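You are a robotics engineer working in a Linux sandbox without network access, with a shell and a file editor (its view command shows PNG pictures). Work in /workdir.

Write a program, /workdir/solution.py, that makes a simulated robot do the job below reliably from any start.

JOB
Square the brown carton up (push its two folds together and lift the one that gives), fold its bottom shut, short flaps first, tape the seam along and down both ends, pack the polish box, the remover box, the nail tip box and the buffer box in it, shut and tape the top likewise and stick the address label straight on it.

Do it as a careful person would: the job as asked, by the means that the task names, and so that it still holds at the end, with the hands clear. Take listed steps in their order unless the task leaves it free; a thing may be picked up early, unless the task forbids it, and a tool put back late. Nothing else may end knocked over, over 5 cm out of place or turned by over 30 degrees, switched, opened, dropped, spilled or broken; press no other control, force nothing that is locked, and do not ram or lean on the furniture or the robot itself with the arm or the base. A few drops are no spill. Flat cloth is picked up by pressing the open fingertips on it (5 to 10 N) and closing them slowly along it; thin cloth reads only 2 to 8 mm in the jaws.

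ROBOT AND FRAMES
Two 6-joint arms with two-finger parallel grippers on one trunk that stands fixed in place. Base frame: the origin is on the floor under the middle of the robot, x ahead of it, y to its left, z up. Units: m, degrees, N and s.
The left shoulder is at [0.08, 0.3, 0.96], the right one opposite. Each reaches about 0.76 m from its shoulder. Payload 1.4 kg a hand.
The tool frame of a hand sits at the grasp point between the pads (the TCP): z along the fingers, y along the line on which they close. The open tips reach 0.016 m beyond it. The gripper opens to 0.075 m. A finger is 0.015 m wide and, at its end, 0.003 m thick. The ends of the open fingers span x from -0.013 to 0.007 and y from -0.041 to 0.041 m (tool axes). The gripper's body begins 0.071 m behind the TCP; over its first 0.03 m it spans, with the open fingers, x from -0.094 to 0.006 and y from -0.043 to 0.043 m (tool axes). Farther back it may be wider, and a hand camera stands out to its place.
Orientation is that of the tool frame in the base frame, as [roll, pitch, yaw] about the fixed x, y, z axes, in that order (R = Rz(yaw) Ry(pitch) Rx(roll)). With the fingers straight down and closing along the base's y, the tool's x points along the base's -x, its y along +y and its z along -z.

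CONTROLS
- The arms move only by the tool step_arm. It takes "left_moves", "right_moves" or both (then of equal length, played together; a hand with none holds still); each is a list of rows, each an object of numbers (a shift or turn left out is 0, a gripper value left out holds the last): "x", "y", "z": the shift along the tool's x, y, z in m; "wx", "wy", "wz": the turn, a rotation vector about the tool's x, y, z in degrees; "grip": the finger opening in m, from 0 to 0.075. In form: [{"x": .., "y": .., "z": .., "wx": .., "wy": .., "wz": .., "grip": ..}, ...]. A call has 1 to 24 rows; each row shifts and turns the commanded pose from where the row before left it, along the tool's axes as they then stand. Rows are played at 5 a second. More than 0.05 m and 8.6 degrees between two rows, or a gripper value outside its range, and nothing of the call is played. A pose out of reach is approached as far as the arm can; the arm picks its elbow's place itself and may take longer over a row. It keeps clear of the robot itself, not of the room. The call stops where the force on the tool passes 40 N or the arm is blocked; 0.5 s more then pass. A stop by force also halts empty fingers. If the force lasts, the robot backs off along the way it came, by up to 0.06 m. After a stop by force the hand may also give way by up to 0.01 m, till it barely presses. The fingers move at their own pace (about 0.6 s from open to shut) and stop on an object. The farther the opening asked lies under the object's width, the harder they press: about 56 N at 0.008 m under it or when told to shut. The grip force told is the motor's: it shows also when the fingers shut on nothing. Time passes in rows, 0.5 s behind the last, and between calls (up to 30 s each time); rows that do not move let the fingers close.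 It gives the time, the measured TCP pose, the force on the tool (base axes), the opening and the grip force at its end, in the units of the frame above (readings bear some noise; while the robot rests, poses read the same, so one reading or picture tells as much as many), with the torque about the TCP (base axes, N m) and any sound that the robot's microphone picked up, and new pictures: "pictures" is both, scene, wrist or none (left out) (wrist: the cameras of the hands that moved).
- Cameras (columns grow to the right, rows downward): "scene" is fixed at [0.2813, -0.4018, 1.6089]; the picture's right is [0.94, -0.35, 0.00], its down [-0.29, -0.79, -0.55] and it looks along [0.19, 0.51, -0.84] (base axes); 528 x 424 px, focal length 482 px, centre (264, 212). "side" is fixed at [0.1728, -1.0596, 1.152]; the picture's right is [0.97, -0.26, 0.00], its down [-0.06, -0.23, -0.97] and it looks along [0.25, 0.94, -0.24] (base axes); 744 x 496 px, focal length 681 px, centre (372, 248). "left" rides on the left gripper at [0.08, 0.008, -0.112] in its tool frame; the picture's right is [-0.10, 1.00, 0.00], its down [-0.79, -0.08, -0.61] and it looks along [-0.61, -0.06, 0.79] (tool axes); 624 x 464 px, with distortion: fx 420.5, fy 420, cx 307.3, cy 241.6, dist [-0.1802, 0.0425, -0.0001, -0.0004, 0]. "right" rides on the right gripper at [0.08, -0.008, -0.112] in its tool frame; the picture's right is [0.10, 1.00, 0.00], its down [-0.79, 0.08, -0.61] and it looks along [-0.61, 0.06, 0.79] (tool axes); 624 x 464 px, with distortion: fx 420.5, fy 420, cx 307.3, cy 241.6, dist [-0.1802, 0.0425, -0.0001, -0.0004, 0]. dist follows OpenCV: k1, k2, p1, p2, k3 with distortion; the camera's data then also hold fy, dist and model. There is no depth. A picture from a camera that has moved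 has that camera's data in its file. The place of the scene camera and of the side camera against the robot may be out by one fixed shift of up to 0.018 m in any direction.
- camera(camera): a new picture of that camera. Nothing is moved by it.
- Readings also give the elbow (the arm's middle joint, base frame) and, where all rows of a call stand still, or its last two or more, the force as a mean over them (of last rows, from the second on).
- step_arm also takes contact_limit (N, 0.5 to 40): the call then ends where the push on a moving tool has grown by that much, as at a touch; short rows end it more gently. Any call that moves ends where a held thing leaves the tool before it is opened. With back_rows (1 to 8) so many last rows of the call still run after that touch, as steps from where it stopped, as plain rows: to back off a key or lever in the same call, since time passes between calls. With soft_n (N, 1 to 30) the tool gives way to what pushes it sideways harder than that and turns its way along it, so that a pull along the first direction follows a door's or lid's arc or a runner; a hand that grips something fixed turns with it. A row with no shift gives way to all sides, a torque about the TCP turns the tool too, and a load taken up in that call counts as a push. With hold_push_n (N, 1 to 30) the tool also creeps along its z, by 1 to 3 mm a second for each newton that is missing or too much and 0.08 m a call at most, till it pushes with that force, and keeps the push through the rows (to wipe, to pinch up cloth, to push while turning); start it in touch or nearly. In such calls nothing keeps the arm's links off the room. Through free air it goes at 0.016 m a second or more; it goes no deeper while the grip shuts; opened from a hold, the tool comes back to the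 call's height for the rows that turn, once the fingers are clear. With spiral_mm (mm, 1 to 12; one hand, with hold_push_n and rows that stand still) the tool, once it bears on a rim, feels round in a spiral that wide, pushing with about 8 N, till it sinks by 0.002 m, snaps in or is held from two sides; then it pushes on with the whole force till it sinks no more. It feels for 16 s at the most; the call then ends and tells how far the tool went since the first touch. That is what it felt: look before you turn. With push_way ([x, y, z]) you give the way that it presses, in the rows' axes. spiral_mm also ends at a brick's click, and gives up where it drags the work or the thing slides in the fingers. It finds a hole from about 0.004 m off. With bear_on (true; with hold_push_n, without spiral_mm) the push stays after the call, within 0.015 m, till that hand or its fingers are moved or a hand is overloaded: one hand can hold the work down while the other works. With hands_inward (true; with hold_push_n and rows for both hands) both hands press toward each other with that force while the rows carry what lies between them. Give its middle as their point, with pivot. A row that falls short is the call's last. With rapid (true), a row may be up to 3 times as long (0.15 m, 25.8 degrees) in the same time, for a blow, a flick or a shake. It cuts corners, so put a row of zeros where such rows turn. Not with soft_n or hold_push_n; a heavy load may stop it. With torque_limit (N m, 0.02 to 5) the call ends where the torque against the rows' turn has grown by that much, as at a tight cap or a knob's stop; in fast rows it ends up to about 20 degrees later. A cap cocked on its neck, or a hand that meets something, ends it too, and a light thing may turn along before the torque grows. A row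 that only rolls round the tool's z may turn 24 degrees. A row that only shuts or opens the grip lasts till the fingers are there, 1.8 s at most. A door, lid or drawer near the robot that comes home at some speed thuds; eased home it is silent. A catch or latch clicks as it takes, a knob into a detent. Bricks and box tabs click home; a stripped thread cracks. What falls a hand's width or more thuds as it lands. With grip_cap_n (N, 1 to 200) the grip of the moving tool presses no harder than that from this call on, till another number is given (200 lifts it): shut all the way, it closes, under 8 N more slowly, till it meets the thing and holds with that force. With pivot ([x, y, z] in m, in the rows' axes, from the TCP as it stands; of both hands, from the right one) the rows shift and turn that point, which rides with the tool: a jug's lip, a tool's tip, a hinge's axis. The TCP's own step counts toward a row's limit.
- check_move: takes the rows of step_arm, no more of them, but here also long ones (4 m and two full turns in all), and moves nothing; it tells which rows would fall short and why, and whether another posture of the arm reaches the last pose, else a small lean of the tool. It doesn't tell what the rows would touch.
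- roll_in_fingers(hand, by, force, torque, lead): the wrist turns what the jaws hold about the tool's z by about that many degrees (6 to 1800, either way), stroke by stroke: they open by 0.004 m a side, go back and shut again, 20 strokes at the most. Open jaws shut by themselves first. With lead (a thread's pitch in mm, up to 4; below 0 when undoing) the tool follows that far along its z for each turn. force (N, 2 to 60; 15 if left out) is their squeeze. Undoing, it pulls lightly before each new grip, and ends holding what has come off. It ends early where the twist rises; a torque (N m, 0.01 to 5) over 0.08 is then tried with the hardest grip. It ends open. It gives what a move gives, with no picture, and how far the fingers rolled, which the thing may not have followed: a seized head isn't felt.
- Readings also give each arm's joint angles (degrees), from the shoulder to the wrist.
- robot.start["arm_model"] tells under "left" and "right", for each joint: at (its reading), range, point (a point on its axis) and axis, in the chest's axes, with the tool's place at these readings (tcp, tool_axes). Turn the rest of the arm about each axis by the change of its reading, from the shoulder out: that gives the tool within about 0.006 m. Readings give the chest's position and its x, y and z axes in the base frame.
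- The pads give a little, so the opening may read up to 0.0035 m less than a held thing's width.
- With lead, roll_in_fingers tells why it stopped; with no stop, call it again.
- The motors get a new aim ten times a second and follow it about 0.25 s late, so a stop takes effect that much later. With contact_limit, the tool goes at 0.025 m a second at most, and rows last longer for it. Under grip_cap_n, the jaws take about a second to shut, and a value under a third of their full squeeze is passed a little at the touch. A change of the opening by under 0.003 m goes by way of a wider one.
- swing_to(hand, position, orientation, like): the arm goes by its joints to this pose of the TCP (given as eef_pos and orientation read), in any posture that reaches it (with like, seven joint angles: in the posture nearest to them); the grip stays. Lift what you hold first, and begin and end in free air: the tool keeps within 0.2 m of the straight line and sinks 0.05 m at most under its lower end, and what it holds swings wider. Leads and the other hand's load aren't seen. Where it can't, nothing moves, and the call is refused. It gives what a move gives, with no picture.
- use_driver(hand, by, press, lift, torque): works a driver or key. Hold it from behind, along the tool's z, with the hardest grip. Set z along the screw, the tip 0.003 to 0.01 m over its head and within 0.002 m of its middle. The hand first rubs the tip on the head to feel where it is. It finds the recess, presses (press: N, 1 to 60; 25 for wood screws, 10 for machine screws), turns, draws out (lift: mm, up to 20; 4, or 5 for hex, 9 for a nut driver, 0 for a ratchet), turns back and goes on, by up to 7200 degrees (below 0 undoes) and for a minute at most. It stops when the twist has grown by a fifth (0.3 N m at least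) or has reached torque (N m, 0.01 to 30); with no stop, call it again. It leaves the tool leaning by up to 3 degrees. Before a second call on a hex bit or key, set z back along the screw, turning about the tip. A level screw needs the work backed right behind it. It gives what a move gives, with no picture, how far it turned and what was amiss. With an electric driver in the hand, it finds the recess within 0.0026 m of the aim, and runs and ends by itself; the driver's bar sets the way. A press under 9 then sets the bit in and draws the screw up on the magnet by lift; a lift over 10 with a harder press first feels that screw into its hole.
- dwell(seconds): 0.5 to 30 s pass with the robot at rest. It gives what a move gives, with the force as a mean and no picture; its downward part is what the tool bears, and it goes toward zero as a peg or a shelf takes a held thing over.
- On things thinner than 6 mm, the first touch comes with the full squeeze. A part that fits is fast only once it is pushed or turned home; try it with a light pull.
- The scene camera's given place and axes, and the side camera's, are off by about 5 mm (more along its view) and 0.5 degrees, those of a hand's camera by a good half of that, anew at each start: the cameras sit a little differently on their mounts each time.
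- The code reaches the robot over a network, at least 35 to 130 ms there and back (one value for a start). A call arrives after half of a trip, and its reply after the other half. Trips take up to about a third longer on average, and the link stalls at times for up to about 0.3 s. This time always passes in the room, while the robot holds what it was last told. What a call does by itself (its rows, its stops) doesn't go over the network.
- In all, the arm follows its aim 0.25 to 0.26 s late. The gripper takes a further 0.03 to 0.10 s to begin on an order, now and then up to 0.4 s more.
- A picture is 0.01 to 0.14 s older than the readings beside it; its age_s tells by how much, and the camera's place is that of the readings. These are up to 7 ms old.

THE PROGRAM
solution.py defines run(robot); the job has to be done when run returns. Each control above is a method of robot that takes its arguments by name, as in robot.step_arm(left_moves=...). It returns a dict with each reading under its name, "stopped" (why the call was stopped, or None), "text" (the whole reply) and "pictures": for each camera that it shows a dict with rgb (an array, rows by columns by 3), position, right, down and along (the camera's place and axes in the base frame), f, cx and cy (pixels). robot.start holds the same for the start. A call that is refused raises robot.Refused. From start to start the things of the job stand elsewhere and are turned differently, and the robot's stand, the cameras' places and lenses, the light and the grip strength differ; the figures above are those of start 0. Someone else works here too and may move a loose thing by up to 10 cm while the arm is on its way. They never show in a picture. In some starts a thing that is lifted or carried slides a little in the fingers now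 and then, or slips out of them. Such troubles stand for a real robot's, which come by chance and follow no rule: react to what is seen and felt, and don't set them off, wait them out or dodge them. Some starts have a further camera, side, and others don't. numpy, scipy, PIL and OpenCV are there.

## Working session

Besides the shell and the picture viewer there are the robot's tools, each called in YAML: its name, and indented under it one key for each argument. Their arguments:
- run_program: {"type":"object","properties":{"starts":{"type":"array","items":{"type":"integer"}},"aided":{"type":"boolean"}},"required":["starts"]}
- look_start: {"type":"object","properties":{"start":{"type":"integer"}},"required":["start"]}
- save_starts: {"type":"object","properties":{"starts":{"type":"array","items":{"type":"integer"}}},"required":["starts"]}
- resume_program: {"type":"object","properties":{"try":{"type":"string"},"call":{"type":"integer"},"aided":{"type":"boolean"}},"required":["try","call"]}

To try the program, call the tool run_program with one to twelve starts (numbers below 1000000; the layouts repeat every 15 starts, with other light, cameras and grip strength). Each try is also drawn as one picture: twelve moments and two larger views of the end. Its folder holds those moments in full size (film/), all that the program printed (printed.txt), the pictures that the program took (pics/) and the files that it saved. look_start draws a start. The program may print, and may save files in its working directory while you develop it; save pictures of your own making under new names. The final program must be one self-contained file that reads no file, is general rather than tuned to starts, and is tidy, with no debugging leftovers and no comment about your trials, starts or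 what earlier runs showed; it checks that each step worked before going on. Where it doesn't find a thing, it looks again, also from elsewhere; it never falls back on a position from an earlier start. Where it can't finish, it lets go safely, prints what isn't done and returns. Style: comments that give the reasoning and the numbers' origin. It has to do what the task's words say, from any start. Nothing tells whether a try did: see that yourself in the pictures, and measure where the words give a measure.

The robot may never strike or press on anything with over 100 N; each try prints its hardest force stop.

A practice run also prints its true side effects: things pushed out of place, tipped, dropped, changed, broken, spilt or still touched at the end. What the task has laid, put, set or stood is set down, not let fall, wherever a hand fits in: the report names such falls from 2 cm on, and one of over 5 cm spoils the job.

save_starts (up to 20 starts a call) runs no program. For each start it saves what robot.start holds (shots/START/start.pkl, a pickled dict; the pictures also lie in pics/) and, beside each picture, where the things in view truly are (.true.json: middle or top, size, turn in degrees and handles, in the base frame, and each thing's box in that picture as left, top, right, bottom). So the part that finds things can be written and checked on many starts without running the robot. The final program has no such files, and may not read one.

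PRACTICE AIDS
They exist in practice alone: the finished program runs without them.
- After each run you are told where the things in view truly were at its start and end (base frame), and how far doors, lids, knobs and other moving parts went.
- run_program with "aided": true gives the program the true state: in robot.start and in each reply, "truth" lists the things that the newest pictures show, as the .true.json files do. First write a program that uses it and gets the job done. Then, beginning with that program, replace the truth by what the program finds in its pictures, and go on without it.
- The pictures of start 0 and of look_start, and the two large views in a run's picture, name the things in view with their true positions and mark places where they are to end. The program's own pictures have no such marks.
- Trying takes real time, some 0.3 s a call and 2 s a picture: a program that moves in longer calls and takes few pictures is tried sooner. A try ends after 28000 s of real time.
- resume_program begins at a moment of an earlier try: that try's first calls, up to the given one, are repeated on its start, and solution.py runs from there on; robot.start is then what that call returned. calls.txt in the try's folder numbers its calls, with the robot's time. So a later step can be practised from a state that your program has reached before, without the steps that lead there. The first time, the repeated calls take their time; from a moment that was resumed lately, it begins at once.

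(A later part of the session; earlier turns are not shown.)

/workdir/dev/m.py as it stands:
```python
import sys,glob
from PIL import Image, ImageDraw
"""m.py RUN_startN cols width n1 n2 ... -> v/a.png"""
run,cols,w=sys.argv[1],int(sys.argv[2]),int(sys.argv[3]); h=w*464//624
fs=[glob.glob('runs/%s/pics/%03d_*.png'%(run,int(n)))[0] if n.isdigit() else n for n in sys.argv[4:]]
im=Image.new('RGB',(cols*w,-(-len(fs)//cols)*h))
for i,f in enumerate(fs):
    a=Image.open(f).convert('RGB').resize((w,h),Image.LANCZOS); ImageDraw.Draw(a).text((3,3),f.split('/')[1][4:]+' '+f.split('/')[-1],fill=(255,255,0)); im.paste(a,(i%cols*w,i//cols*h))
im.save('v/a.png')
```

```bash
cd /workdir && cat src/h_pack.py
```

```text
    # ----- packing

    def around(self, name):
        """All that a box may lie against."""
        return Blocks(sum((parts for thing, parts in self.things.items() if thing not in (name, "green board")), self.carton.parts()))

    def room_beside(self, name, along=0.0):
        """The room for a finger beside a box, were that shifted along itself."""
        half = BOXES[name][1][1] / 2
        sides = [(along + x, y, 0) for x in (-0.02, 0.02) for y in (-half, half)]
        return self.around(name).gap(balls_of(apply(self.places[name], sides)))

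    def nearer_hand(self, name):
        return "left" if np.linalg.norm((self.places[name][:3, 3] - SHOULDER["right"])[:2]) > 0.44 else "right"

    def push_free(self, name):
        """Push a box by its end, out from beside whatever leaves no room for a finger."""
        hand, box, blocks, half = self.nearer_hand(name), self.places[name], self.around(name), BOXES[name][1][0] / 2

        def way(shift, heading, dip):
            start, end = -math.copysign(half + 0.02, shift), shift - math.copysign(half + 0.007, shift)
            return [{hand: tip_pose(apply(box, (x, 0, z)), hand_axes(heading, dip))}
                    for x, z in ((start, 0.06), (start, 0), (end, 0), ((start + 4 * end) / 5, 0.06))]

        def cost(shift, *how):
            front = apply(box, [(math.copysign(half, shift) + share * shift, 0, 0) for share in (0.5, 1)])
            return (self.strain(way(shift, *how), blocks) + 2 * lack(self.room_beside(name, shift), 0.025)
                    + 0.2 * lack(blocks.gap(balls_of(front)), 0.02) + lack(front[1, 0] - self.edge, 0.02))

        heading = bearing(hand, box[:3, 3])
        stances = way(*search(cost, (0, -0.11, 0.11), (heading, heading - 90, heading + 90), (85, 55, 110)))
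        self.park(*SIDE)
        self.travel(stances[0], {hand: 0.0})
        self.arms.move(*stances[1:], speed=0.05)
        self.find_box(name, box, 0.2, (), hand)

    def pick(self, hand, name, behind, dips, leans):
        """Take a box across its width, so far behind its middle; gives the hand's pose in the box's frame."""
        arms, width = self.arms, BOXES[name][1][1]

        def opening():
            """So wide that a finger, some 0.005 thick, goes down the middle of the narrower gap."""
            return min(width + self.room_beside(name) - 0.005, 0.075)

        def gripping(heading, dip, lean):
            box, hold = self.places[name], box_hold(name, behind, dip)
            end = level(0, 0, 180 * (cos(heading - yaw_of(box)) < 0), 0)  # its two ends look alike
            return box @ end @ tip_pose(apply(hold, TIP), turn(X, lean) @ hold[:3, :3])

        def plan():
            blocks, wide = self.around(name), opening()

            def way(*how):
                T = gripping(*how)
                return [{hand: shifted(T @ pose(-0.03 * UP), 0.04 * UP)}, {hand: T}]

            def cost(*how):
                return self.strain(way(*how), blocks, None, wide) + abs(how[2]) / 20

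            how = min((search(cost, (end, end, end), dips, leans) for end in yaw_of(self.places[name]) + vec(0, 180)),
                      key=lambda how: cost(*how))
            if cost(*how) > 7 or wide < width + 0.007:
                raise Trouble(f"the hand can't get at the {name}")
            return way(*how)[0], *how

        how = self.close_in(name, plan, lambda *where: self.find_box(name, *where, hand), {hand: 0.075})
        T = gripping(*how)
        arms.move({hand: shifted(T, 0.03 * UP)}, {hand: T}, rest=1, grip={hand: opening()})
        if not 0.016 < arms.shut(hand, force=22) < width + 0.008:
            arms.move(grip={hand: 0.075}, rest=3)
            raise Trouble(f"the {name} is not between the fingers")
        hold = box_hold(name, behind, how[1])
        arms.load[hand] = apply(inv(hold), box_shape(name)), 0.6, inv(hold)[:3, 3]
        self.taken_from[hand] = T
        del self.things[name]
        arms.move({hand: shifted(T, 0.05 * UP)}, speed=0.1)
        return hold

    def set_down(self, hand, name, hold, way):
        """Bring the held box along a way of its poses, and let go of it at the last."""
        arms, stances = self.arms, [{hand: box @ hold} for box in way]
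        self.travel(stances[0])
        arms.move(*stances[1:], speed=0.05, rest=2)
        self.expect(stances[-1], 0.02, f"the {name} does not go down to its place")
        del arms.load[hand]
        if arms.opening(hand) < 0.01:
            raise Trouble(f"the {name} slipped out of the fingers")
        arms.move(grip={hand: arms.opening(hand) + 0.015}, rest=3)
        arms.move(*stances[-2::-1], speed=0.08)
        self.places[name] = way[-1]
        self.things[name] = [apply(way[-1], box_shape(name))]

    def hand_over(self, name):
        """The left hand sets a box down beside the carton, where the right one can take it from above."""
        hold = self.pick("left", name, 0.0, (70, 35, 95), (0, -20, 20))
        blocks = Blocks(sum(self.things.values(), self.carton.parts()))
        height = BOXES[name][1][2]

        def cost(*place):
            box = level(*place, TABLE + height / 2)
            corners = apply(box, box_shape(name))
            return (lack(corners[:, 0].min() - self.edge, 0.03) + lack(blocks.gap(balls_of(corners)), 0.025)
                    + sum(self.strain([{hand: shifted(box @ T, lift * UP)} for lift in (0, 0.07)], blocks, None, 0.075)
                          for hand, T in (("left", hold), ("right", box_hold(name, 0.022, 95)))))

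        x, y, _ = apply(self.carton.spot, (0, END + 0.09, 0))
        box = level(*search(cost, (x, x - 0.12, x + 0.1), (y, y - 0.05, y + 0.08), (-10, -60, 40)), TABLE + height / 2)
        self.set_down("left", name, hold, [shifted(box, 0.05 * UP), box])

    def room_for_boxes(self, carton):
        """The gap between the carton and the nearest box that is still to be packed."""
        return Blocks(carton.parts()).gap(balls_of(np.vstack([self.things[name][0] for name in BOXES if name in self.things])))

    def move_to_pack(self):
        """Set the carton before the right arm, which has to reach into it from straight above."""
        blocks, (x, y, _) = self.blocks(), self.work_spot()

        def cost(*place):
            carton = self.carton.at(level(*place))
            stances = [{"right": box @ box_hold(name, 0.022, 95)} for name in list(BOXES)[:2] for box in way_in(carton, name)[::3]]
            return (self.crowding(carton) + 2 * lack(self.room_for_boxes(carton), 0.06)
                    + self.strain(stances + [by_short_flaps(carton, 50)], blocks))

        x = max(self.edge + 0.115, 0.35)
        self.carry_by_short_flaps(level(*search(cost, (x, x - 0.03, x + 0.06), (min(y - 0.14, -0.2), y - 0.25, y), (0, -15, 15))))
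        self.arms.move(grip=both(0.03), rest=2)
        self.arms.move({hand: shifted(self.arms.at(hand), 0.05 * UP) for hand in SIDE})

    def is_inside(self, name):
        """Look into the carton for a box, leaving out what the walls and flaps hide."""
        box = way_in(self.carton, name)[-1]
        views = self.look_at(box[:3, 3], {"right": yaw_of(self.carton.spot)}, 108, 0.36, 28) + self.eyes.views("scene")
        self.fit_carton(views, flaps=4, shift=0.01)
        for view in views:
            for side in range(4):
                if apply(inv(self.carton.wall(side)[0]), view.T[:3, 3])[0] > 0:
                    view.hide(self.carton.parts()[3 * side:3 * side + 2], 0.004)
        # In the brown shade only a part of it keeps its colour.
        windows = [(view.draw([apply(box, box_shape(name))]) * view.clear, view.colour(BOXES[name][0])[0]) for view in views]
        return sum((window * has).sum() for window, has in windows) > 0.08 * sum(window.sum() for window, _ in windows)

    def put_in(self, name):
        if self.nearer_hand(name) == "left":
            self.park("right")
            self.hand_over(name)
        self.park("left")
        hold = self.pick("right", name, 0.022, (95, 95, 95), (0, 0, 0))
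        self.approach(lambda: ({"right": way_in(self.carton, name)[0] @ hold},))
        self.set_down("right", name, hold, way_in(self.carton, name))

    def pack(self):
        self.move_to_pack()
        for index, name in enumerate(BOXES):
            for _ in range(7):
                self.see_carton(flaps=6)
                try:
                    self.put_in(name)
                    break
                except Trouble:
                    self.back_off()
                self.lower_loads()
                if self.is_inside(name):
                    break
                for box in list(BOXES)[index:]:
                    self.find_box(box, self.places[box], 0.4, self.eyes.views(*self.eyes.fixed))
                if self.room_for_boxes(self.carton) < 0.04:
                    self.move_to_pack()
                if self.room_beside(name) < 0.014:
                    self.push_free(name)
            else:
                raise Trouble(f"the {name} is not in the carton")
            self.things.pop(name, None)
        self.see_carton(flaps=6)
```

```bash
cd /workdir && cat src/d_bench.py
```

```text
# ---------------------------------------------------------------------------------------------
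# The bench: where everything is, and how the hands get about among it.
# ---------------------------------------------------------------------------------------------

def lack(value, wanted):
    """The cost of a margin that is less than wanted."""
    return 3 * max(0.0, 1 - value / wanted) ** 2


def leaning(lean, dip):
    """Tool axes with the fingers' flat sides facing left and right, the wrist leant to the left."""
    return turn(X, -lean) @ hand_axes(0, dip)


def both(value):
    return dict.fromkeys(SIDE, value)


def wall_on_top(carton, views):
    """Whether the carton's top shows the pale colour of card in full light, not the rich one of its shaded inside."""
    corners = np.vstack(carton.parts())
    middle = vec(*(corners.min(axis=0) + corners.max(axis=0))[:2] / 2, corners[:, 2].max())
    grid = middle + [[(x, y, 0) for x in np.linspace(-0.05, 0.05, 15)] for y in np.linspace(-0.06, 0.06, 15)]
    seen = np.concatenate([view.sample(view.saturation, grid)[view.sample(view.clear, grid) > 0.9] for view in views])
    return np.sum(np.abs(seen - 0.42) < 0.12) > 0.68 * len(seen)


class Bench:
    def __init__(self, robot):
        self.arms = Arms(robot)
        self.eyes = Eyes(robot, self.arms)
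        self.things = {"stand": STAND}  # cuboids to keep clear of, by name
        self.places = {}  # poses of the gun, the label and the boxes
        self.taken_from = {}  # by hand: its pose when it took the box or the label that it holds
        self.hold = None  # the right hand's pose in the gun's frame
        self.carton = None
        self.edge = None  # x of the table's front edge

    # ----- planning

    def blocks(self, *but):
        return Blocks([part for name, parts in self.things.items() if name not in but for part in parts])

    def shape(self, hand, q, opening):
        """Balls round the fingers with what they hold, and round the rest of the arm."""
        T = chain(hand, q)[0]
        *fingers, body = hand_parts(T, opening)
        if hand in self.arms.load:
            fingers.append(apply(T, self.arms.load[hand][0]))
        return balls_of(np.vstack(fingers)), np.vstack([balls_of(body), arm_balls(hand, q)])

    def strain(self, stances, blocks, carton=None, opening=0.0):
        """How near the worst stance comes to joint limits and collisions; fingers may touch the carton."""
        costs = []
        for stance in stances:
            cost, shapes = 0.0, []
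            for hand, T in stance.items():
                q = joints_for(hand, T)
                fingers, arm = self.shape(hand, np.clip(q, LOWEST, HIGHEST), opening)
                shapes.append(np.vstack([fingers, arm]))
                # A wrist at its stop only tilts the hand a little, so it is allowed more.
                cost += sum(lack(room, 14) for room in np.minimum(q - LOWEST, HIGHEST - q) + (0, 0, 6, 4, 7, 4))
                cost += lack(blocks.gap(fingers), 0.01) + lack(blocks.gap(arm), 0.02)
                cost += lack((arm[:, 2] - arm[:, 3]).min() - TABLE, 0.02)
                cost += lack(carton.gap(arm), 0.012) if carton else 0.0
            costs.append(cost + (lack(apart(*shapes), 0.04) if len(shapes) == 2 else 0.0))
        return max(costs)

    def choose(self, stances, *ranges, opening=0.0, carton=None):
        """The parameters, within ranges of (preferred, low, high), that make stances(...) easiest."""
        blocks, carton = self.blocks(), Blocks((carton or self.carton).parts())
        how = search(lambda *how: self.strain(stances(*how), blocks, carton, opening), *ranges)
        if self.strain(stances(*how), blocks, carton, opening) > 30:
            raise Trouble("the hands can't get at the work")
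        return how

    def crowding(self, carton, overhang=0.03):
        """How near the carton comes to other things, and what it stands on to the table's edge."""
        overhang = 0.03 + FLAP if carton.lying else overhang * (min(carton.lower) > 60)  # none on open flaps
        points = carton.points()
        return (lack(self.blocks().gap(balls_of(points)), 0.018)
                + lack(points[:, 0].min() + overhang - self.edge, 0.035))

    def travel(self, goal, grip=None):
        """Take hands through free air; after a stop, once more by a new route and slowly."""
        try:
            self.follow(self.route_to(goal), grip or {}, 0.24)
        except Slip:
            raise
        except Trouble:
            self.follow(self.route_to(goal), grip or {}, 0.08)
        self.arms.settle(goal)

    def follow(self, stances, grip, speed):
        """The fingers open or shut halfway, where they are farthest from everything."""
        half = len(stances) // 2 * any(abs(self.arms.opening(hand) - opening) > 0.002 for hand, opening in grip.items())
        self.arms.move(*stances[:half], speed=speed)
        self.arms.move(*stances[half:], speed=speed, rest=2, grip=grip)

    def route_to(self, goal):
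        """Stances along the shortest clear one of some routes, each of them straight in the joints."""
        arms = self.arms
        blocks = Blocks(sum(self.things.values(), [cuboid(0.15, 2, -2, 2, 0, TABLE)])
                        + (self.carton.parts() if self.carton else []))

        def joints(hand, T, lift):
            return posture(hand, shifted(T, lift * UP))

        def route(rise, drop, by_park=False):
            stops = [[joints(hand, arms.at(hand), 0), joints(hand, arms.at(hand), rise), *[PARKED] * by_park,
                      joints(hand, T, drop), joints(hand, T, 0)] for hand, T in goal.items()]
            stops = np.array(stops).transpose(1, 0, 2)
            return np.vstack([stops[:1]] + [np.linspace(a, b, math.ceil(np.abs(b - a).max() / 6) + 1)[1:]
                                            for a, b in zip(stops, stops[1:])])

        def risk(way):
            gaps = []
            for angles in way:
                q = {hand: arms.joints(hand) for hand in SIDE} | dict(zip(goal, angles))
                shapes = {hand: np.vstack(self.shape(hand, q[hand], arms.opening(hand))) for hand in SIDE}
                gaps.append([blocks.gap(shapes[hand]) for hand in goal] + [apart(*shapes.values())])
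            gaps, steps = np.array(gaps), 0.004 * np.arange(len(way))[:, None]
            # Near its ends a route can be no clearer than they are.
            wanted = np.minimum(0.035, np.minimum(gaps[0] + steps, gaps[-1] + steps[::-1]))
            return np.maximum(wanted - gaps - 0.004, 0).max() + 0.0003 * len(way)

        lifts = (0.0, 0.06, 0.14, 0.24)
        way = min([route(rise, drop) for rise in lifts for drop in lifts] + [route(0.1, 0.1, True)], key=risk)
        return [{hand: chain(hand, q)[0] for hand, q in zip(goal, angles)} for angles in way[1:]]

    def park(self, *hands):
        self.travel({hand: chain(hand, PARKED)[0] for hand in hands})

    def back_off(self):
        """After a mishap: empty hands let go of the card and draw back; a loaded one rises."""
        arms = self.arms
        arms.move({hand: arms.at(hand) for hand in SIDE}, rest=3,
                  grip={hand: min(arms.opening(hand) + 0.022, 0.075) for hand in SIDE
                        if hand not in arms.load and arms.opening(hand) > 0.0012})
        drawn = {hand: arms.at(hand) @ pose(-0.055 * UP * (hand not in arms.load)) for hand in SIDE}
        arms.move(drawn, {hand: shifted(T, 0.03 * UP) for hand, T in drawn.items()})

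    def look_at(self, target, headings, dip=82, away=0.36, gaze=30, opening=0.075):
        """Aim the cameras of the hands named in headings at a point, and take their views.

        gaze is the line of sight's angle to the fingers; beyond 32 degrees they are in its way.
        """
        blocks, stance = self.blocks(), {hand: self.arms.at(hand) for hand in SIDE if hand not in headings}
        carton = Blocks(self.carton.parts())
        for hand, wish in headings.items():
            aside = 0.03 * SIDE[hand] * Y * (len(headings) - 1)  # two hands each keep to their side

            def aimed(heading, pitch, roll, far):
                axes = hand_axes(heading, pitch, roll)
                return {hand: tip_pose(target + aside - far * axes @ (-sin(gaze), 0, cos(gaze)), axes, EYE)}

            def cost(*how):
                sight = balls_of(np.linspace(apply(aimed(*how)[hand], EYE), target, 6)[1:4], 0.03)
                return self.strain([stance | aimed(*how)], blocks, carton, 0.075) + lack(blocks.gap(sight), 0.05)

            stance |= aimed(*search(cost, (wish, wish - 40, wish + 40), (dip, dip - 40, dip + 30), (0, -30, 30),
                                    (away, away - 0.06, away + 0.1)))
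        self.travel({hand: stance[hand] for hand in headings}, dict.fromkeys(headings, opening))
        return self.eyes.views(*headings)

    # ----- finding things

    def find_flat_carton(self):
        """Roughly, anywhere on the table: by the fixed cameras, else by the hands' from two places."""
        for swing in (None, 25, 50):
            if swing:
                self.travel({hand: chain(hand, PARKED + vec(swing, 0, 0, 0, 0, 0))[0] for hand in SIDE})
            views = self.eyes.views(*(SIDE if swing else self.eyes.fixed))
            spot = locate(views, "card", (HEIGHT + 2 * FLAP, LENGTH + WIDTH), (0.4, 0, TABLE), 0.4,
                          range(-60, 61, 4))
            if spot is not None:
                self.carton = Carton(*spot[:2, 3], yaw_of(spot), 2, lying=True)
                return self.fit_carton(views)
        raise Trouble("the flat carton was not found")

    def find_wall(self, views):
        """The wall at the table's left end, by the line of shadow along its foot."""
        ys, depth = np.arange(0.4, 0.62, 0.004), 0.0
        grid = [[(x, y, TABLE) for x in np.arange(0.25, 0.85, 0.005)] for y in ys]
        for view in views:
            plain = view.clear * (view.value > 0.3) * (view.saturation < 0.2)
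            bright = np.where(view.sample(plain, grid) > 0.99, view.sample(view.value, grid), np.nan)
            depth += np.nansum(np.clip(bright[:-8] + bright[8:] - 2 * bright[4:-4], -0.1, 0.1), axis=1)
        self.things["wall"] = [cuboid(-1, 2, ys[4 + depth.argmax()], 2, 0, 2)]

    def fit_carton(self, views, corner=0, flaps=0, shift=0.03):
        """Bring self.carton up to date; the arguments tell how unsure its shape is. Gives the match."""
        old = self.carton
        legs = 5 * (not old.lying and min(old.lower) < 60)  # it sways when it stands on open flaps
        fit = Fit(views, "card", lambda values: Carton(*values, lying=old.lying).parts(), old.values,
                  [shift, shift, 300 * shift, corner, *np.broadcast_to(flaps, 4), legs, 0, legs, 0])
        if fit.match > 0.6:
            self.carton = Carton(*fit.values, lying=old.lying)
        return fit.match

    def carton_views(self):
        yaw = yaw_of(self.carton.spot)
        middle = np.vstack(self.carton.parts()).mean(axis=0)
        views = self.look_at(middle, {hand: yaw - 55 * s for hand, s in SIDE.items() if hand not in self.arms.load}, away=0.4)
        return views + self.eyes.views("scene")

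    def see_carton(self, views=None, or_else=(), **unsure):
        """Fit the carton in the given views or in new ones; if it isn't where it was, seek it.

        or_else lists other states that it may be in.
        """
        if views and self.fit_carton(views, **unsure) > 0.8:
            return
        states = [self.carton, *or_else]
        for attempt in range(4):
            views, found = self.carton_views(), []
            for state in states:
                size = np.ptp(apply(inv(state.spot), np.vstack(state.parts())), axis=0)[:2]
                spot = locate(views, "card", size, state.frame[:3, 3], 0.3,
                              yaw_of(state.spot) + np.arange(-45, 46, 5)) if attempt == 1 else None
                self.carton = state if spot is None else state.at(spot)
                found.append((self.fit_carton(views, **unsure), self.carton))
            # Lying and standing, it has nearly the same outline.
            match, self.carton = max(found, key=lambda fit: fit[0] + 0.3 * (fit[1].lying == wall_on_top(fit[1], views)))
            if match > 0.8 - 0.03 * attempt and attempt != 1:
                return
            if attempt:
                states = [state.at(self.carton.spot) for state in states]
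        raise Trouble("the carton does not look as it should")

    def sighting(self, view, spread):
        """The flat carton's pose in a camera's frame, and the Fit that gave it."""
        spot, parts = self.carton.spot, self.carton.at(level(0, 0, 0)).parts()
        view.clear *= cv2.erode(np.uint8(view.value > 0.42), np.ones((5, 5)))  # its dark cut edges can't be told from shade

        def placed(x):
            return spot @ pose(x[:3], spin(x[3:]))

        fit = Fit([view], "card", lambda x: [apply(placed(x), part - TABLE * UP) for part in parts], np.zeros(6), spread)
        return inv(view.T) @ placed(fit.values), fit

    def calibrate(self):
        """Find the joints' offsets and the cameras' mounts that make all views of the flat carton agree."""
        arms, eyes, shots, tips = self.arms, self.eyes, [], {}
        middle = self.carton.spot[:3, 3]
        for hand, s in SIDE.items():
            views = []
            for heading, dip in ((70, 100), (45, 62), (0, 105), (-10, 58), (-50, 68), (-70, 100)):
                views += self.look_at(middle, {hand: bearing(hand, middle) + s * heading}, dip, opening=0.0)
                shots.append((hand, arms.joints(hand), views[-1]))
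            tips[hand] = fingertip_in(views, apply(arms.at(hand), APEX))
            self.park(hand)
        # How far the joints (degrees) and a camera's mount (m, degrees) are commonly off.
        usual = vec(0.4, 0.4, 0.5, 2.5, 1.6, 2.6, 0.003, 0.003, 0.003, 0.3, 0.3, 0.3)

        def corrected(x):
            return {hand: (error[:6], eyes.mount[hand] @ pose(error[6:9], spin(error[9:])))
                    for hand, error in zip(SIDE, x[3:].reshape(2, -1) * usual)}

        def camera(hand, q, better):
            offset, mount = better[hand]
            return shifted(chain(hand, q + offset)[0] @ mount, misplacement(hand, offset))

        def misfit(x, sights):
            spot, better, terms = level(*x[:3]), corrected(x), []
            for hand, q, seen, weight in sights:
                found = camera(hand, q, better) @ seen
                terms.append(weight @ [*apply(inv(spot), found[:3, 3]), *twist(spot, found)])
            for hand, (_, mount) in better.items():  # the fingertip is seen to within 0.003 radians
                apex = apply(inv(mount), APEX)
                terms.append((apex[:2] / apex[2] - tips[hand]) / 0.003)
            return np.concatenate([x[3:]] + [term / (1 + term @ term / 12) ** 0.35 for term in terms])  # strays count less

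        x = vec(*self.carton.values[:3], *np.zeros(2 * len(usual)))
        for _ in range(2):  # a sighting leans toward its guess, so they are all made again from better ones
            sights = []
            for hand, q, view in shots:
                view.T = camera(hand, q, corrected(x))
                seen, fit = self.sighting(view, [0.04] * 3 + [6] * 3)
                if fit.match > 0.75:  # beside the fit's own error, play in the joints: 1 mm, 0.2 degrees
                    noise = 0.3 * fit.covariance + np.diag([0.001] * 3 + [0.2] * 3) ** 2
                    sights.append((hand, q, seen, np.linalg.cholesky(np.linalg.inv(noise)).T))
            x = least_squares(misfit, x, x_scale="jac", args=(sights,)).x
            self.carton = self.carton.at(level(*x[:3]))
        return self.carton.spot, corrected(x)

    def survey(self):
        """Calibrate on the flat carton, again if it was moved meanwhile, and find everything else."""
        self.arms.move(grip=both(0.0), rest=1)
        self.park(*SIDE)
        self.find_wall(self.eyes.views("scene"))
        self.find_flat_carton()
        for _ in range(3):
            before = self.carton.spot
            spot, better = self.calibrate()
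            self.find_flat_carton()
            if distance(before, self.carton.spot) < 0.005:
                break
        self.carton = self.carton.at(spot)
        for hand, (offset, mount) in better.items():
            self.arms.correct(hand, offset)
            self.eyes.mount[hand] = mount
        views = self.eyes.views(*self.eyes.fixed)
        for camera, view in zip(self.eyes.fixed, views):
            seen, fit = self.sighting(view, [0.015] * 3 + [0.5, 0.5, 1])
            if fit.match > 0.6:
                view.T = self.eyes.mount[camera] = spot @ inv(seen)
        # The boxes are for the left hand and the gun for the right: seek each on that side.
        self.find_board(views, shifted(spot, 0.37 * Y))
        self.find_gun(shifted(spot, (-0.05, -0.3, 0)), 0.3)
        # The gun's board lies 0.03 from the table's edge; the leaflet stands 0.38 or more behind
        # that edge, 0.27 high and leaning back.
        self.edge = self.things["gun board"][0][:, 0].mean() - 0.2
        foot = pose((self.edge + 0.385, spot[1, 3], TABLE), turn(Y, 15))
        self.things["leaflet"] = [apply(foot, cuboid(0, 0.1, -0.28, 0.22, -0.05, 0.28))]

    def seek(self, hand, colour, parts, guess, reach, views, match=0.86):
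        """The level pose, within reach of a guess, of a thing whose first part is a cuboid round its origin.

        It is sought in the given views, then in that hand's from one place after another, asking ever less.
        """
        size, near = np.ptp(parts[0], axis=0)[:2], guess[:3, 3]
        for attempt, (heading, aside) in enumerate(((0, 0), (0, 0), (-45, 0), (45, 0), (20, 0.15), (-20, -0.15), (10, 0))):
            if attempt or not views:
                views = self.look_at(near + aside * Y, {hand: bearing(hand, near) + heading}, 100, 0.4, 22)
            near = guess[:3, 3]
            rough = locate(views, colour, size, near, reach + 0.02 * attempt, range(-90, 90, 5))
            starts = [guess] + [rough @ level(0, 0, end, 0) for end in (0, 180)[:len(parts)] if rough is not None]
            spot, quality = max((self.refine(views, colour, parts, start) for start in starts),
                                key=lambda found: found[1] + 0.03 * (distance(found[0], guess) < 0.01))
            if quality > match - 0.05 * attempt:
                return spot
            if quality > 0.3:
                near = spot[:3, 3]
        raise Trouble(f"nothing {colour} of the right size was found")

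    @staticmethod
    def refine(views, colour, parts, spot):
        """The level pose near spot at which the parts best cover a colour, and how well all of them show."""
        def placed(x):
            return level(*x, spot[2, 3])

        fit = Fit(views, colour, lambda x: [apply(placed(x), part) for part in parts],
                  [*spot[:2, 3], yaw_of(spot)], (0.02, 0.02, 15))
        spot = placed(fit.values)
        seen = min(max(view.sample(view.clear, apply(spot, part)[None]).mean() for view in views) for part in parts)
        return spot, fit.match * min(1.0, 0.1 + 1.5 * seen)

    def find_board(self, views, guess):
        """The green board, and on it the four boxes and the label's feeder."""
        board, views = self.seek("left", "green", [GREEN_BOARD], guess, 0.3, views[:1], 0.2), []
        for heading in (-35, 35, 0, -50, 50):
            views = views[-1:] + self.look_at(board[:3, 3], {"left": heading}, 105, 0.44, 26)
            board = self.seek("left", "green", [GREEN_BOARD], board, 0.2, views, 0.66)
            if len(views) < 2:
                continue
            self.things["green board"] = [apply(board, GREEN_BOARD)]
            self.find_wall(views + self.eyes.views("scene"))
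            for name in BOXES:
                self.find_box(name, board, 0.3, views)
            if np.median([apply(inv(board), self.places[name][:3, 3])[0] for name in BOXES]) > 0:
                board = board @ level(0, 0, 180, 0)  # the feeder is on the half without the boxes
            if self.find_label(board @ pose(LABEL_ON_BOARD), views):
                return
        raise Trouble("the label was not found")

    def find_box(self, name, guess, reach, views, hand="left"):
        colour, (_, _, height) = BOXES[name]
        floor = BOARD if Blocks(self.things["green board"]).gap(balls_of([(*guess[:2, 3], TABLE)])) < 0 else TABLE
        self.places[name] = self.seek(hand, colour, [box_shape(name)], levelled(guess, floor + height / 2), reach, views)
        self.things[name] = [apply(self.places[name], box_shape(name))]

    def find_label(self, guess, views):
        """Seek the label round a pose; tells whether it was seen."""
        # Only the board and the dark feeder set it off; the table is white too.
        framed = [view.within(view.patch(view.colour("green")[0] + (view.value < 0.25))) for view in views]
        rough = locate(framed, "white", np.ptp(LABEL, axis=0)[:2], guess[:3, 3], 0.12, yaw_of(guess) + np.arange(-40, 41, 5))
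        label, match = self.refine(framed, "white", [LABEL], guess if rough is None else rough)
        beside = apply(label, [[(x, y, 0) for x in np.linspace(0, 0.08, 9)] for y in (-0.045, 0.045)])
        shades = np.concatenate([view.sample(view.value, beside)[view.sample(view.clear, beside) > 0.9] for view in views])
        seen = match > 0.6 and np.sum(shades < 0.55) > 0.7 * len(shades)
        if seen:
            self.places["label"], self.things["feeder"] = label, [apply(label, FEEDER)]
        return seen

    def find_gun(self, guess, reach, views=()):
        """By its red parts: the handle and the hub of the roll."""
        gun = self.places["gun"] = self.seek("right", "red", [HANDLE, HUB], levelled(guess, BOARD + GUN_HALF), reach, views)
        self.things.setdefault("gun board", [apply(gun, GUN_BOARD)])
        self.things["gun"] = [apply(gun, part) for part in (
            HANDLE, cuboid(0.09, 0.194, -0.023, 0.081, -GUN_HALF, GUN_HALF),
            cuboid(0.19, 0.25, -0.045, 0.03, -GUN_HALF, GUN_HALF))]
```

```bash
cd /workdir && dev/lg.sh 088_start85 '#383 set_down' 80 260; grep -n "BOXES\b" src/a_geometry.py | head; grep -n -A14 "^BOXES" src/*.py; grep -n -A16 "^def box_shape\|^def box_hold\|^def way_in" src/*.py
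```

```text
src/c_vision.py:241:BOXES = {"polish box": ("pink", (0.098, 0.05, 0.034)), "remover box": ("teal", (0.096, 0.038, 0.038)),
src/c_vision.py-242-         "nail tip box": ("purple", (0.078, 0.048, 0.022)), "buffer box": ("yellow", (0.076, 0.05, 0.027))}
src/c_vision.py-243-
src/c_vision.py-244-# The label's frame is at its middle, with x from its free end into the feeder that it lies on.
src/c_vision.py-245-LABEL = cuboid(-0.045, 0.045, -0.03, 0.03, 0.0, 0.0005)
src/c_vision.py-246-FEEDER = cuboid(-0.021, 0.097, -0.06, 0.06, -0.075, 0.0)
src/c_vision.py-247-LABEL_ON_BOARD = vec(0.068, -0.019, 0.081)
src/c_vision.py-248-
src/c_vision.py-249-# The gun lies on its side. Its frame is in the middle of its handle, x toward the roller, z up.
src/c_vision.py-250-HANDLE = cuboid(-0.06, 0.06, -0.011, 0.011, -0.017, 0.017)
src/c_vision.py-251-HUB = drum(0.142, 0.029, 0.036, 0.024, 0.027)
src/c_vision.py-252-ROLL = drum(0.142, 0.029, 0.052, -0.024, 0.024)
src/c_vision.py-253-ROLLER, ROLLER_RADIUS = vec(0.235, -0.032, 0.0), 0.012
src/c_vision.py-254-LEAD = np.vstack([drum(*ROLLER[:2], ROLLER_RADIUS, -0.024, 0.024), ROLL[4:6]])  # tape from roll to roller
src/c_vision.py-255-GRASP = vec(-0.006, 0.0, 0.008)  # where the pads hold it, and what it swivels about
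src/c_vision.py:266:def box_shape(name):
src/c_vision.py-267-    """A box's corners, from its middle."""
src/c_vision.py-268-    return cuboid(-0.5, 0.5, -0.5, 0.5, -0.5, 0.5) * BOXES[name][1]
src/c_vision.py-269-
src/c_vision.py-270-
src/c_vision.py-271-class Carton:
src/c_vision.py-272-    """The carton's place and shape.
src/c_vision.py-273-
src/c_vision.py-274-    Its frame is at its middle, with y along its length and z toward its upper flaps. When it lies,
src/c_vision.py-275-    those point toward the robot. corner is the angle between its walls: 90 when it is square.
src/c_vision.py-276-    Flaps are listed near, left, far, right; at 0 they are open in line with their walls, at 90 shut.
src/c_vision.py-277-    """
src/c_vision.py-278-
src/c_vision.py-279-    def __init__(self, x, y, yaw, corner, *flaps, lying=False):
src/c_vision.py-280-        self.values = vec(x, y, yaw, corner, *(flaps or [0] * 8))
src/c_vision.py-281-        self.lying, self.corner = lying, corner
src/c_vision.py-282-        self.upper, self.lower = self.values[4:8], self.values[8:]
--
src/e_square.py:148:def box_hold(name, behind, dip):
src/e_square.py-149-    """A hand's pose in a box's frame, with the fingertips 0.015 down its sides."""
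src/e_square.py-150-    return tip_pose((-behind, 0, BOXES[name][1][2] / 2 - 0.015), hand_axes(0, dip))
src/e_square.py-151-
src/e_square.py-152-
src/e_square.py:153:def way_in(carton, name):
src/e_square.py-154-    """A box's poses from over the flaps down to its place.
src/e_square.py-155-
src/e_square.py-156-    The gripper only fits into the carton crosswise, off the ends, and so near the near wall that its
src/e_square.py-157-    camera stays outside. So the boxes make two stacks, the two tall ones below.
src/e_square.py-158-    """
src/e_square.py-159-    heights, index = [size[2] for _, size in BOXES.values()], list(BOXES).index(name)
src/e_square.py-160-    z = 2 * CARD + 0.001 + heights[index] / 2 + (heights[3 - index] if index > 1 else 0)
src/e_square.py-161-    y = 0.037 if index in (0, 3) else -0.037
src/e_square.py-162-    over = CARD + HEIGHT + FLAP + heights[index] / 2
src/e_square.py-163-    return [carton.spot @ pose(place, turn(Y, tilt)) for place, tilt in (
src/e_square.py-164-        ((0, y, over + 0.022), -12), ((0, y, over - 0.01), -6), ((-0.014, y, over - 0.045), 0), ((-0.014, y, z), 0))]
src/e_square.py-165-
src/e_square.py-166-
src/e_square.py-167-class Job(Bench):
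src/e_square.py-168-
src/e_square.py-169-    def approach(self, plan, grip=None):
```

```bash
cd /workdir && cat dev/lg.sh; awk '/^#383 /{f=1} f' runs/088_start85/log.txt | cut -c1-260 | head -80; ls runs/088_start85/ | head -5; ls runs/088_start85/pics | tail -30
```

```text
#!/bin/bash
# lg.sh RUN_startN [from-regex] [max lines] [width] [lines after first TROUBLE]
f=/workdir/runs/$1/log.txt
awk -v p="${2:-.}" '$0 ~ p {s=1} s' $f | grep -v -e 'sighting' -e '^  File' -e '^    ' -e '^[~^ ]*$' -e 'search.*cost 0\.[0-4]' | awk '!/^#[0-9]* t[0-9]* travel/ || /STOP|reach/' | awk -v k=${5:-3} '/^TROUBLE/ && !t {t=NR} !t || NR<=t+k' | sed -E 's/ [bflr][BT]-?[012]\b//g; s/<[a-z_]+:[0-9]+//; s/ w0\b//g; s/ r-?0\b//; s/ t[0-9]+ / /; s/ e\[(-?[0-3] ?){3}\]//g; s/ F\[(-?[0-3] ?){3}\]//g; s/ [0-9.]+s( true|$)/\1/; s/ bB90 fB90 lB90 rB90/ B90/; s/ bT90 fT90 lT90 rT90/ T90/; s/ +/ /g; s/\b0\././g' | head -${3:-60} | cut -c1-${4:-180}
#383 t784 set_down:2102<hand_over:2121 L[.403 .005 .801] e[0 1 -1] F[1 0 0] w63 
#384 t788 follow:869<travel:858 L[.363 .352 1.106] e[-1 2 1] F[0 0 0] w63 | C[.399 -.195 .79 ] y-1 p-90 r-0 w90 bB90 rB90 bT-1 fT0 lT-0 rT-0 
   search plan:2073<close_in:1731 -10 95 0 cost 0.00 0.0s
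   search plan:2073<close_in:1731 170 95 0 cost 5.94 !! 0.3s
#385 t792 follow:869<travel:858 R[.388 .005 .822] e[4 -2 0] F[0 0 1] w75 | C[.399 -.195 .79 ] y-1 p-90 r-0 w90 bB90 fB90 lB90 rB90 bT-1 fT0 lT-0 
   fit116 seek:1100<find_box:1141 yellow m1.00 0.404 0.006 -10.4 0.0s true ([0.404, 0.005, 0.753], -11.0)
   fit117 seek:1100<find_box:1141 yellow m1.00 0.404 0.006 -10.4 0.0s true ([0.404, 0.005, 0.753], -11.0)
#387 t794 follow:869<travel:858 R[.388 .005 .822] e[4 -2 0] F[0 0 1] w75 
#388 t796 pick:2081<put_in:2160 R[.387 .008 .765] e[4 -2 13] F[4 2 22] w75 
#389 t802 pick:2082<put_in:2160 R[.386 .009 .754] e[3 -1 2] F[-1 0 0] w0 
#390 t803 pick:2083<put_in:2160 R[.387 .008 .751] e[4 -2 -1] F[0 0 0] w75 
TROUBLE pick:2084<put_in:2160 the buffer box is not between the fingers
#391 t805 back_off:908<pack:2173 L[.363 .355 1.107] e[0 3 0] F[1 0 1] w75 R[.391 .006 .75 ] e[4 -1 -1] F[-1 0 0] w75 
#392 t807 back_off:912<pack:2173 L[.333 .353 1.183] e[0 3 0] F[0 0 -1] w75 R[.399 .006 .833] e[3 0 -2] F[0 1 0] w75 
   search look_at:932<is_inside:2145 1.08 88.6 0.0169 0.347 cost 0.90 0.8s
#393 t811 follow:869<travel:858 R[.304 -.158 .971] e[2 1 -1] F[1 0 0] w75 | C[.399 -.195 .79 ] y-1 p-90 r0 w90 bB90 lB90 bT-1 fT0 lT-0 rT-0 
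   fit118 fit_carton:966<is_inside:2146 card m0.95 0.403 -0.198 -0.6 -2.3 -0.5 3.0 2.1 0.3s true C[ 0.399 -0.195  0.79 ] y-1 p-90 r0 w90 bB90 lB90 bT-1 fT0 lT-0 rT-0
   fit119 seek:1100<find_box:1141 yellow m0.24 0.354 0.014 -35.3 0.0s true ([0.34, -0.016, 0.765], -53.0)
#398 t816 follow:869<travel:858 L[.328 .071 .982] e[-2 3 2] F[0 0 1] w75 | C[.399 -.195 .79 ] y-1 p-90 r-0 w90 bB90 lB90 rB90 bT-1 fT0 lT-0 rT-0 
   fit120 seek:1100<find_box:1141 yellow m0.04 0.382 -0.022 -9.5 0.0s true ([0.34, -0.016, 0.765], -53.0)
   fit121 seek:1100<find_box:1141 yellow m0.10 0.348 -0.024 -60.3 0.0s true ([0.34, -0.016, 0.765], -53.0)
#400 t819 follow:869<travel:858 L[.386 .109 .972] e[-1 3 2] F[-1 1 -1] w75 | C[.399 -.195 .79 ] y-1 p-90 r-0 w90 fB90 lB90 rB90 bT-1 fT0 lT-0 rT-0 
   fit122 seek:1100<find_box:1141 yellow m0.33 0.341 -0.028 -16.8 0.0s true ([0.34, -0.016, 0.765], -53.0)
   fit123 seek:1100<find_box:1141 yellow m0.46 0.341 -0.026 -60.8 0.0s true ([0.34, -0.016, 0.765], -53.0)
#402 t824 follow:869<travel:858 L[.217 .008 .991] e[0 3 0] F[0 0 0] w75 
   fit124 seek:1100<find_box:1141 yellow m0.46 0.352 -0.020 -32.8 0.0s true ([0.34, -0.016, 0.765], -53.0)
   fit125 seek:1100<find_box:1141 yellow m0.47 0.352 -0.019 -33.3 0.0s true ([0.34, -0.016, 0.765], -53.0)
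#404 t828 follow:869<travel:858 L[.283 .17 .981] e[0 4 1] F[1 1 1] w75 
   fit126 seek:1100<find_box:1141 yellow m0.26 0.364 -0.030 -31.9 0.0s true ([0.34, -0.016, 0.765], -53.0)
   fit127 seek:1100<find_box:1141 yellow m0.52 0.353 -0.020 -54.1 0.0s true ([0.34, -0.016, 0.765], -53.0)
#406 t832 follow:869<travel:858 L[.278 -.008 .959] e[1 3 1] F[-1 0 0] w75 
   fit128 seek:1100<find_box:1141 yellow m0.00 0.398 0.023 -6.2 0.0s true ([0.34, -0.016, 0.765], -53.0)
#408 t835 follow:869<travel:858 L[.321 .057 .979] e[-1 2 0] F[1 0 0] w75 
   fit129 seek:1100<find_box:1141 yellow m0.31 0.357 -0.025 -12.7 0.0s true ([0.34, -0.016, 0.765], -53.0)
TROUBLE seek:1106<find_box:1141 nothing yellow of the right size was found
^^^^^
  File "<string>", line 1, in <module>
  File "solution.py", line 2178, in pack
    self.find_box(box, self.places[box], 0.4, self.eyes.views(*self.eyes.fixed))
    ~~~~~~~~~~~~~^^^^^^^^^^^^^^^^^^^^^^^^^^^^^^^^^^^^^^^^^^^^^^^^^^^^^^^^^^^^^^^
  File "solution.py", line 1141, in find_box
    self.places[name] = self.seek(hand, colour, [box_shape(name)], levelled(guess, floor + height / 2), reach, views)
                        ~~~~~~~~~^^^^^^^^^^^^^^^^^^^^^^^^^^^^^^^^^^^^^^^^^^^^^^^^^^^^^^^^^^^^^^^^^^^^^^^^^^^^^^^^^^^^
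  File "solution.py", line 1106, in seek
    raise Trouble(f"nothing {colour} of the right size was found")
<run_path>.Trouble: nothing yellow of the right size was found

calls.txt
film
film.png
fit001.jpg
fit001.pkl
407_left.json
407_left.png
408_right.json
408_right.png
409_scene.json
409_scene.png
412_left.json
412_left.png
423_right.json
423_right.png
432_right.json
432_right.png
433_scene.json
433_scene.png
434_scene.json
434_scene.png
435_side.json
435_side.png
437_left.json
437_left.png
439_left.json
439_left.png
441_left.json
441_left.png
443_left.json
443_left.png
445_left.json
445_left.png
447_left.json
447_left.png
```

```bash
cd /workdir && python3 dev/m.py 088_start85 3 520 423 432 434 437 439 447; grep -n -i "moved\|someone" runs/088_start85/printed.txt runs/088_start85/calls.txt | head; cat src/b_arms.py
```

```text
def pushing(hand, T, force, point=TIP, torque=0.0):
    """The aim beyond T with which the soft arm, held up at T, exerts a force there."""
    q = posture(hand, T)
    return chain(hand, q + give(hand, q, force, point, torque))[0] if np.any(force) else T


class Trouble(Exception):
    """A step did not work."""


class Slip(Trouble):
    """A hand lost what it held."""


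class Arms:
    """Moves the hands. A stance is a dict of true tool poses by hand; a hand left out holds still."""

    def __init__(self, robot):
        SHOULDER.update(NOMINAL_SHOULDER)
        self.robot, self.reply = robot, robot.start
        self.offset = {hand: np.zeros(6) for hand in SIDE}  # true less read joint angles
        self.aim = {hand: self.read(hand) for hand in SIDE}  # rows count from the last aim
        self.lapsed = {}  # aims that a harmless stop has undone; the next move takes them up again
        self.rips = 0  # how often tape was heard coming off its roll
        self.load = {}  # by hand: points round what it holds, their weight and where that acts

    def correct(self, hand, offset):
        shift = misplacement(hand, offset)
        self.offset[hand], self.aim[hand] = offset, shifted(self.aim[hand], shift)
        SHOULDER[hand] = NOMINAL_SHOULDER[hand] + shift

    def read(self, hand):
        axes = Rotation.from_euler("xyz", self.reply[hand + "_orientation"], degrees=True)
        return pose(self.reply[hand + "_eef_pos"] + SHOULDER[hand] - NOMINAL_SHOULDER[hand], axes.as_matrix())

    def joints(self, hand):
        return joints_for(hand, self.read(hand)) + self.offset[hand]

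    def at(self, hand):
        return chain(hand, self.joints(hand))[0]

    def tip(self, hand, frame):
        return apply(inv(frame) @ self.at(hand), TIP)

    def opening(self, hand):
        return self.reply[hand + "_gripper_width"]

    def order(self, hand, T):
        """The aim, as the robot reads poses, that brings the tool truly to T or as near as it can.

        An aim beyond reach would be cut short unseen, and later rows would count from elsewhere.
        """
        q = posture(hand, T)
        if hand in self.load:
            _, weight, middle = self.load[hand]
            q = q + give(hand, q, weight * UP, middle)
        return chain(hand, posture(hand, chain(hand, q - self.offset[hand])[0]))[0]

    def resting_aim(self, hand):
        """The aim with which a hand would rest where it now is. Up to 6 N, what it feels may be mere friction."""
        _, weight, middle = self.load.get(hand, (None, 0.0, TIP))
        force, torque = -np.array([self.reply[hand + "_ft_force"], self.reply[hand + "_wrist_torque"]])
        if np.linalg.norm(force - weight * UP) > 6:
            return pushing(hand, self.read(hand), force, (0, 0, 0), torque)
        return pushing(hand, self.read(hand), weight * UP, middle)

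    def move(self, *stances, speed=0.06, rest=0, grip=None):
        """Go straight from stance to stance, set the openings in grip and rest for some rows."""
        last = {hand: (self.aim | self.lapsed)[hand] for stance in (*stances, grip or {}) for hand in stance}
        aims = []
        for stance in stances:
            goal = {**last, **{hand: self.order(hand, T) for hand, T in stance.items()}}
            aims += self.between(last, goal, speed)
            last = goal
        aims += [last] * rest
        while aims:
            aims = [self.lapsed | aim for aim in aims]
            aims = self.between(self.aim, aims[0], 0.25) + aims[1:]
            aims = aims[self.play(aims[:24], grip or {}):]

    def settle(self, stance):
        """A hand that rests far off its aim for no reason has lost count of that aim: count anew."""
        for hand, T in stance.items():
            aim = self.resting_aim(hand)
            if distance(aim, self.aim[hand]) > (0.02 if hand in self.load else 0.006):
                self.aim[hand] = aim
                self.move({hand: T}, rest=1)

    @staticmethod
    def between(start, goal, speed):
        """One aim a row, at five rows a second and within a row's limits."""
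        shift, angle = min(speed / 5, 0.049), min(2 + 30 * speed, 8.5)
        count = max(math.ceil(max(distance(start[hand], T) / shift,
                                  np.linalg.norm(twist(start[hand], T)) / angle, 1) - 1e-6)
                    for hand, T in goal.items())
        return [{hand: blend(start[hand], T, i / count) for hand, T in goal.items()}
                for i in range(1, count + 1)]

    def play(self, aims, grip):
        """Play one call's worth of aims; gives how many of them are done with."""
        moves = {}
        for hand in aims[0]:
            rows = []
            for aim in aims:
                step = [*(inv(self.aim[hand]) @ aim[hand])[:3, 3], *twist(self.aim[hand], aim[hand])]
                rows.append({key: round(float(value), 6)
                             for key, value in zip(("x", "y", "z", "wx", "wy", "wz"), step)})
                self.aim[hand] = aim[hand]
            if hand in grip:
                rows[0]["grip"] = float(grip[hand])
            moves[hand + "_moves"] = rows
        return self.step(SIDE.keys() - grip.keys(), **moves) or len(aims)

    def step(self, holding, **call):
        """Call step_arm, in which the hands in holding keep their grip. Gives the row of a harmless stop."""
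        aims, held = dict(self.aim), {hand: self.opening(hand) for hand in holding}
        self.reply = self.robot.step_arm(**call)
        why, text = self.reply["stopped"] or "", self.reply["text"]
        self.rips += len(re.findall(r"\brip\b", text))
        emptied = [hand for hand in held if "held thing left" in why and self.opening(hand) < held[hand] - 0.006]
        for hand in SIDE:
            if hand in emptied:
                self.load.pop(hand, None)
            if why or hand + " hand out of reach" in text:  # its aim was reset, or stayed behind
                self.aim[hand] = self.resting_aim(hand)
            if self.reply[hand + "_joint angles"][3] < LOWEST[2] - 18:
                self.unlock_elbow(hand)
        # A flap that slides off an open finger counts as a lost thing, and an arm with much play
        # as blocked, though it keeps up with its aim.
        keeps_up = all(distance(aims[hand], self.read(hand)) < 0.07 for hand in SIDE if hand + " hand" in why)
        harmless = "held thing left" in why or "blocked;" in why and keeps_up
        self.lapsed = {hand: aims[hand] for hand in SIDE if harmless and hand not in emptied}
        if emptied or why and not harmless:
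            raise (Slip if emptied else Trouble)(why)
        row = re.search(r"row (\d+)", why)
        return row and int(row.group(1))

    def unlock_elbow(self, hand):
        """An elbow that has come straight does not come back by rows."""
        q = posture(hand, self.read(hand))
        T = chain(hand, q)[0]
        self.reply = self.robot.swing_to(
            hand=hand, like=np.insert(q, 2, 0).tolist(),
            position=(T[:3, 3] - SHOULDER[hand] + NOMINAL_SHOULDER[hand]).tolist(),
            orientation=Rotation.from_matrix(T[:3, :3]).as_euler("xyz", degrees=True).tolist())
        self.aim[hand] = T

    def shut(self, *hands, force=200):
        """Shut the fingers with at most that force; gives the opening that the first hand comes to."""
        lapsed = self.lapsed
        self.step((), grip_cap_n=force, **{hand + "_moves": [{"grip": 0.0}] * 4 for hand in hands})
        self.lapsed |= lapsed
        return self.opening(hands[0])
```

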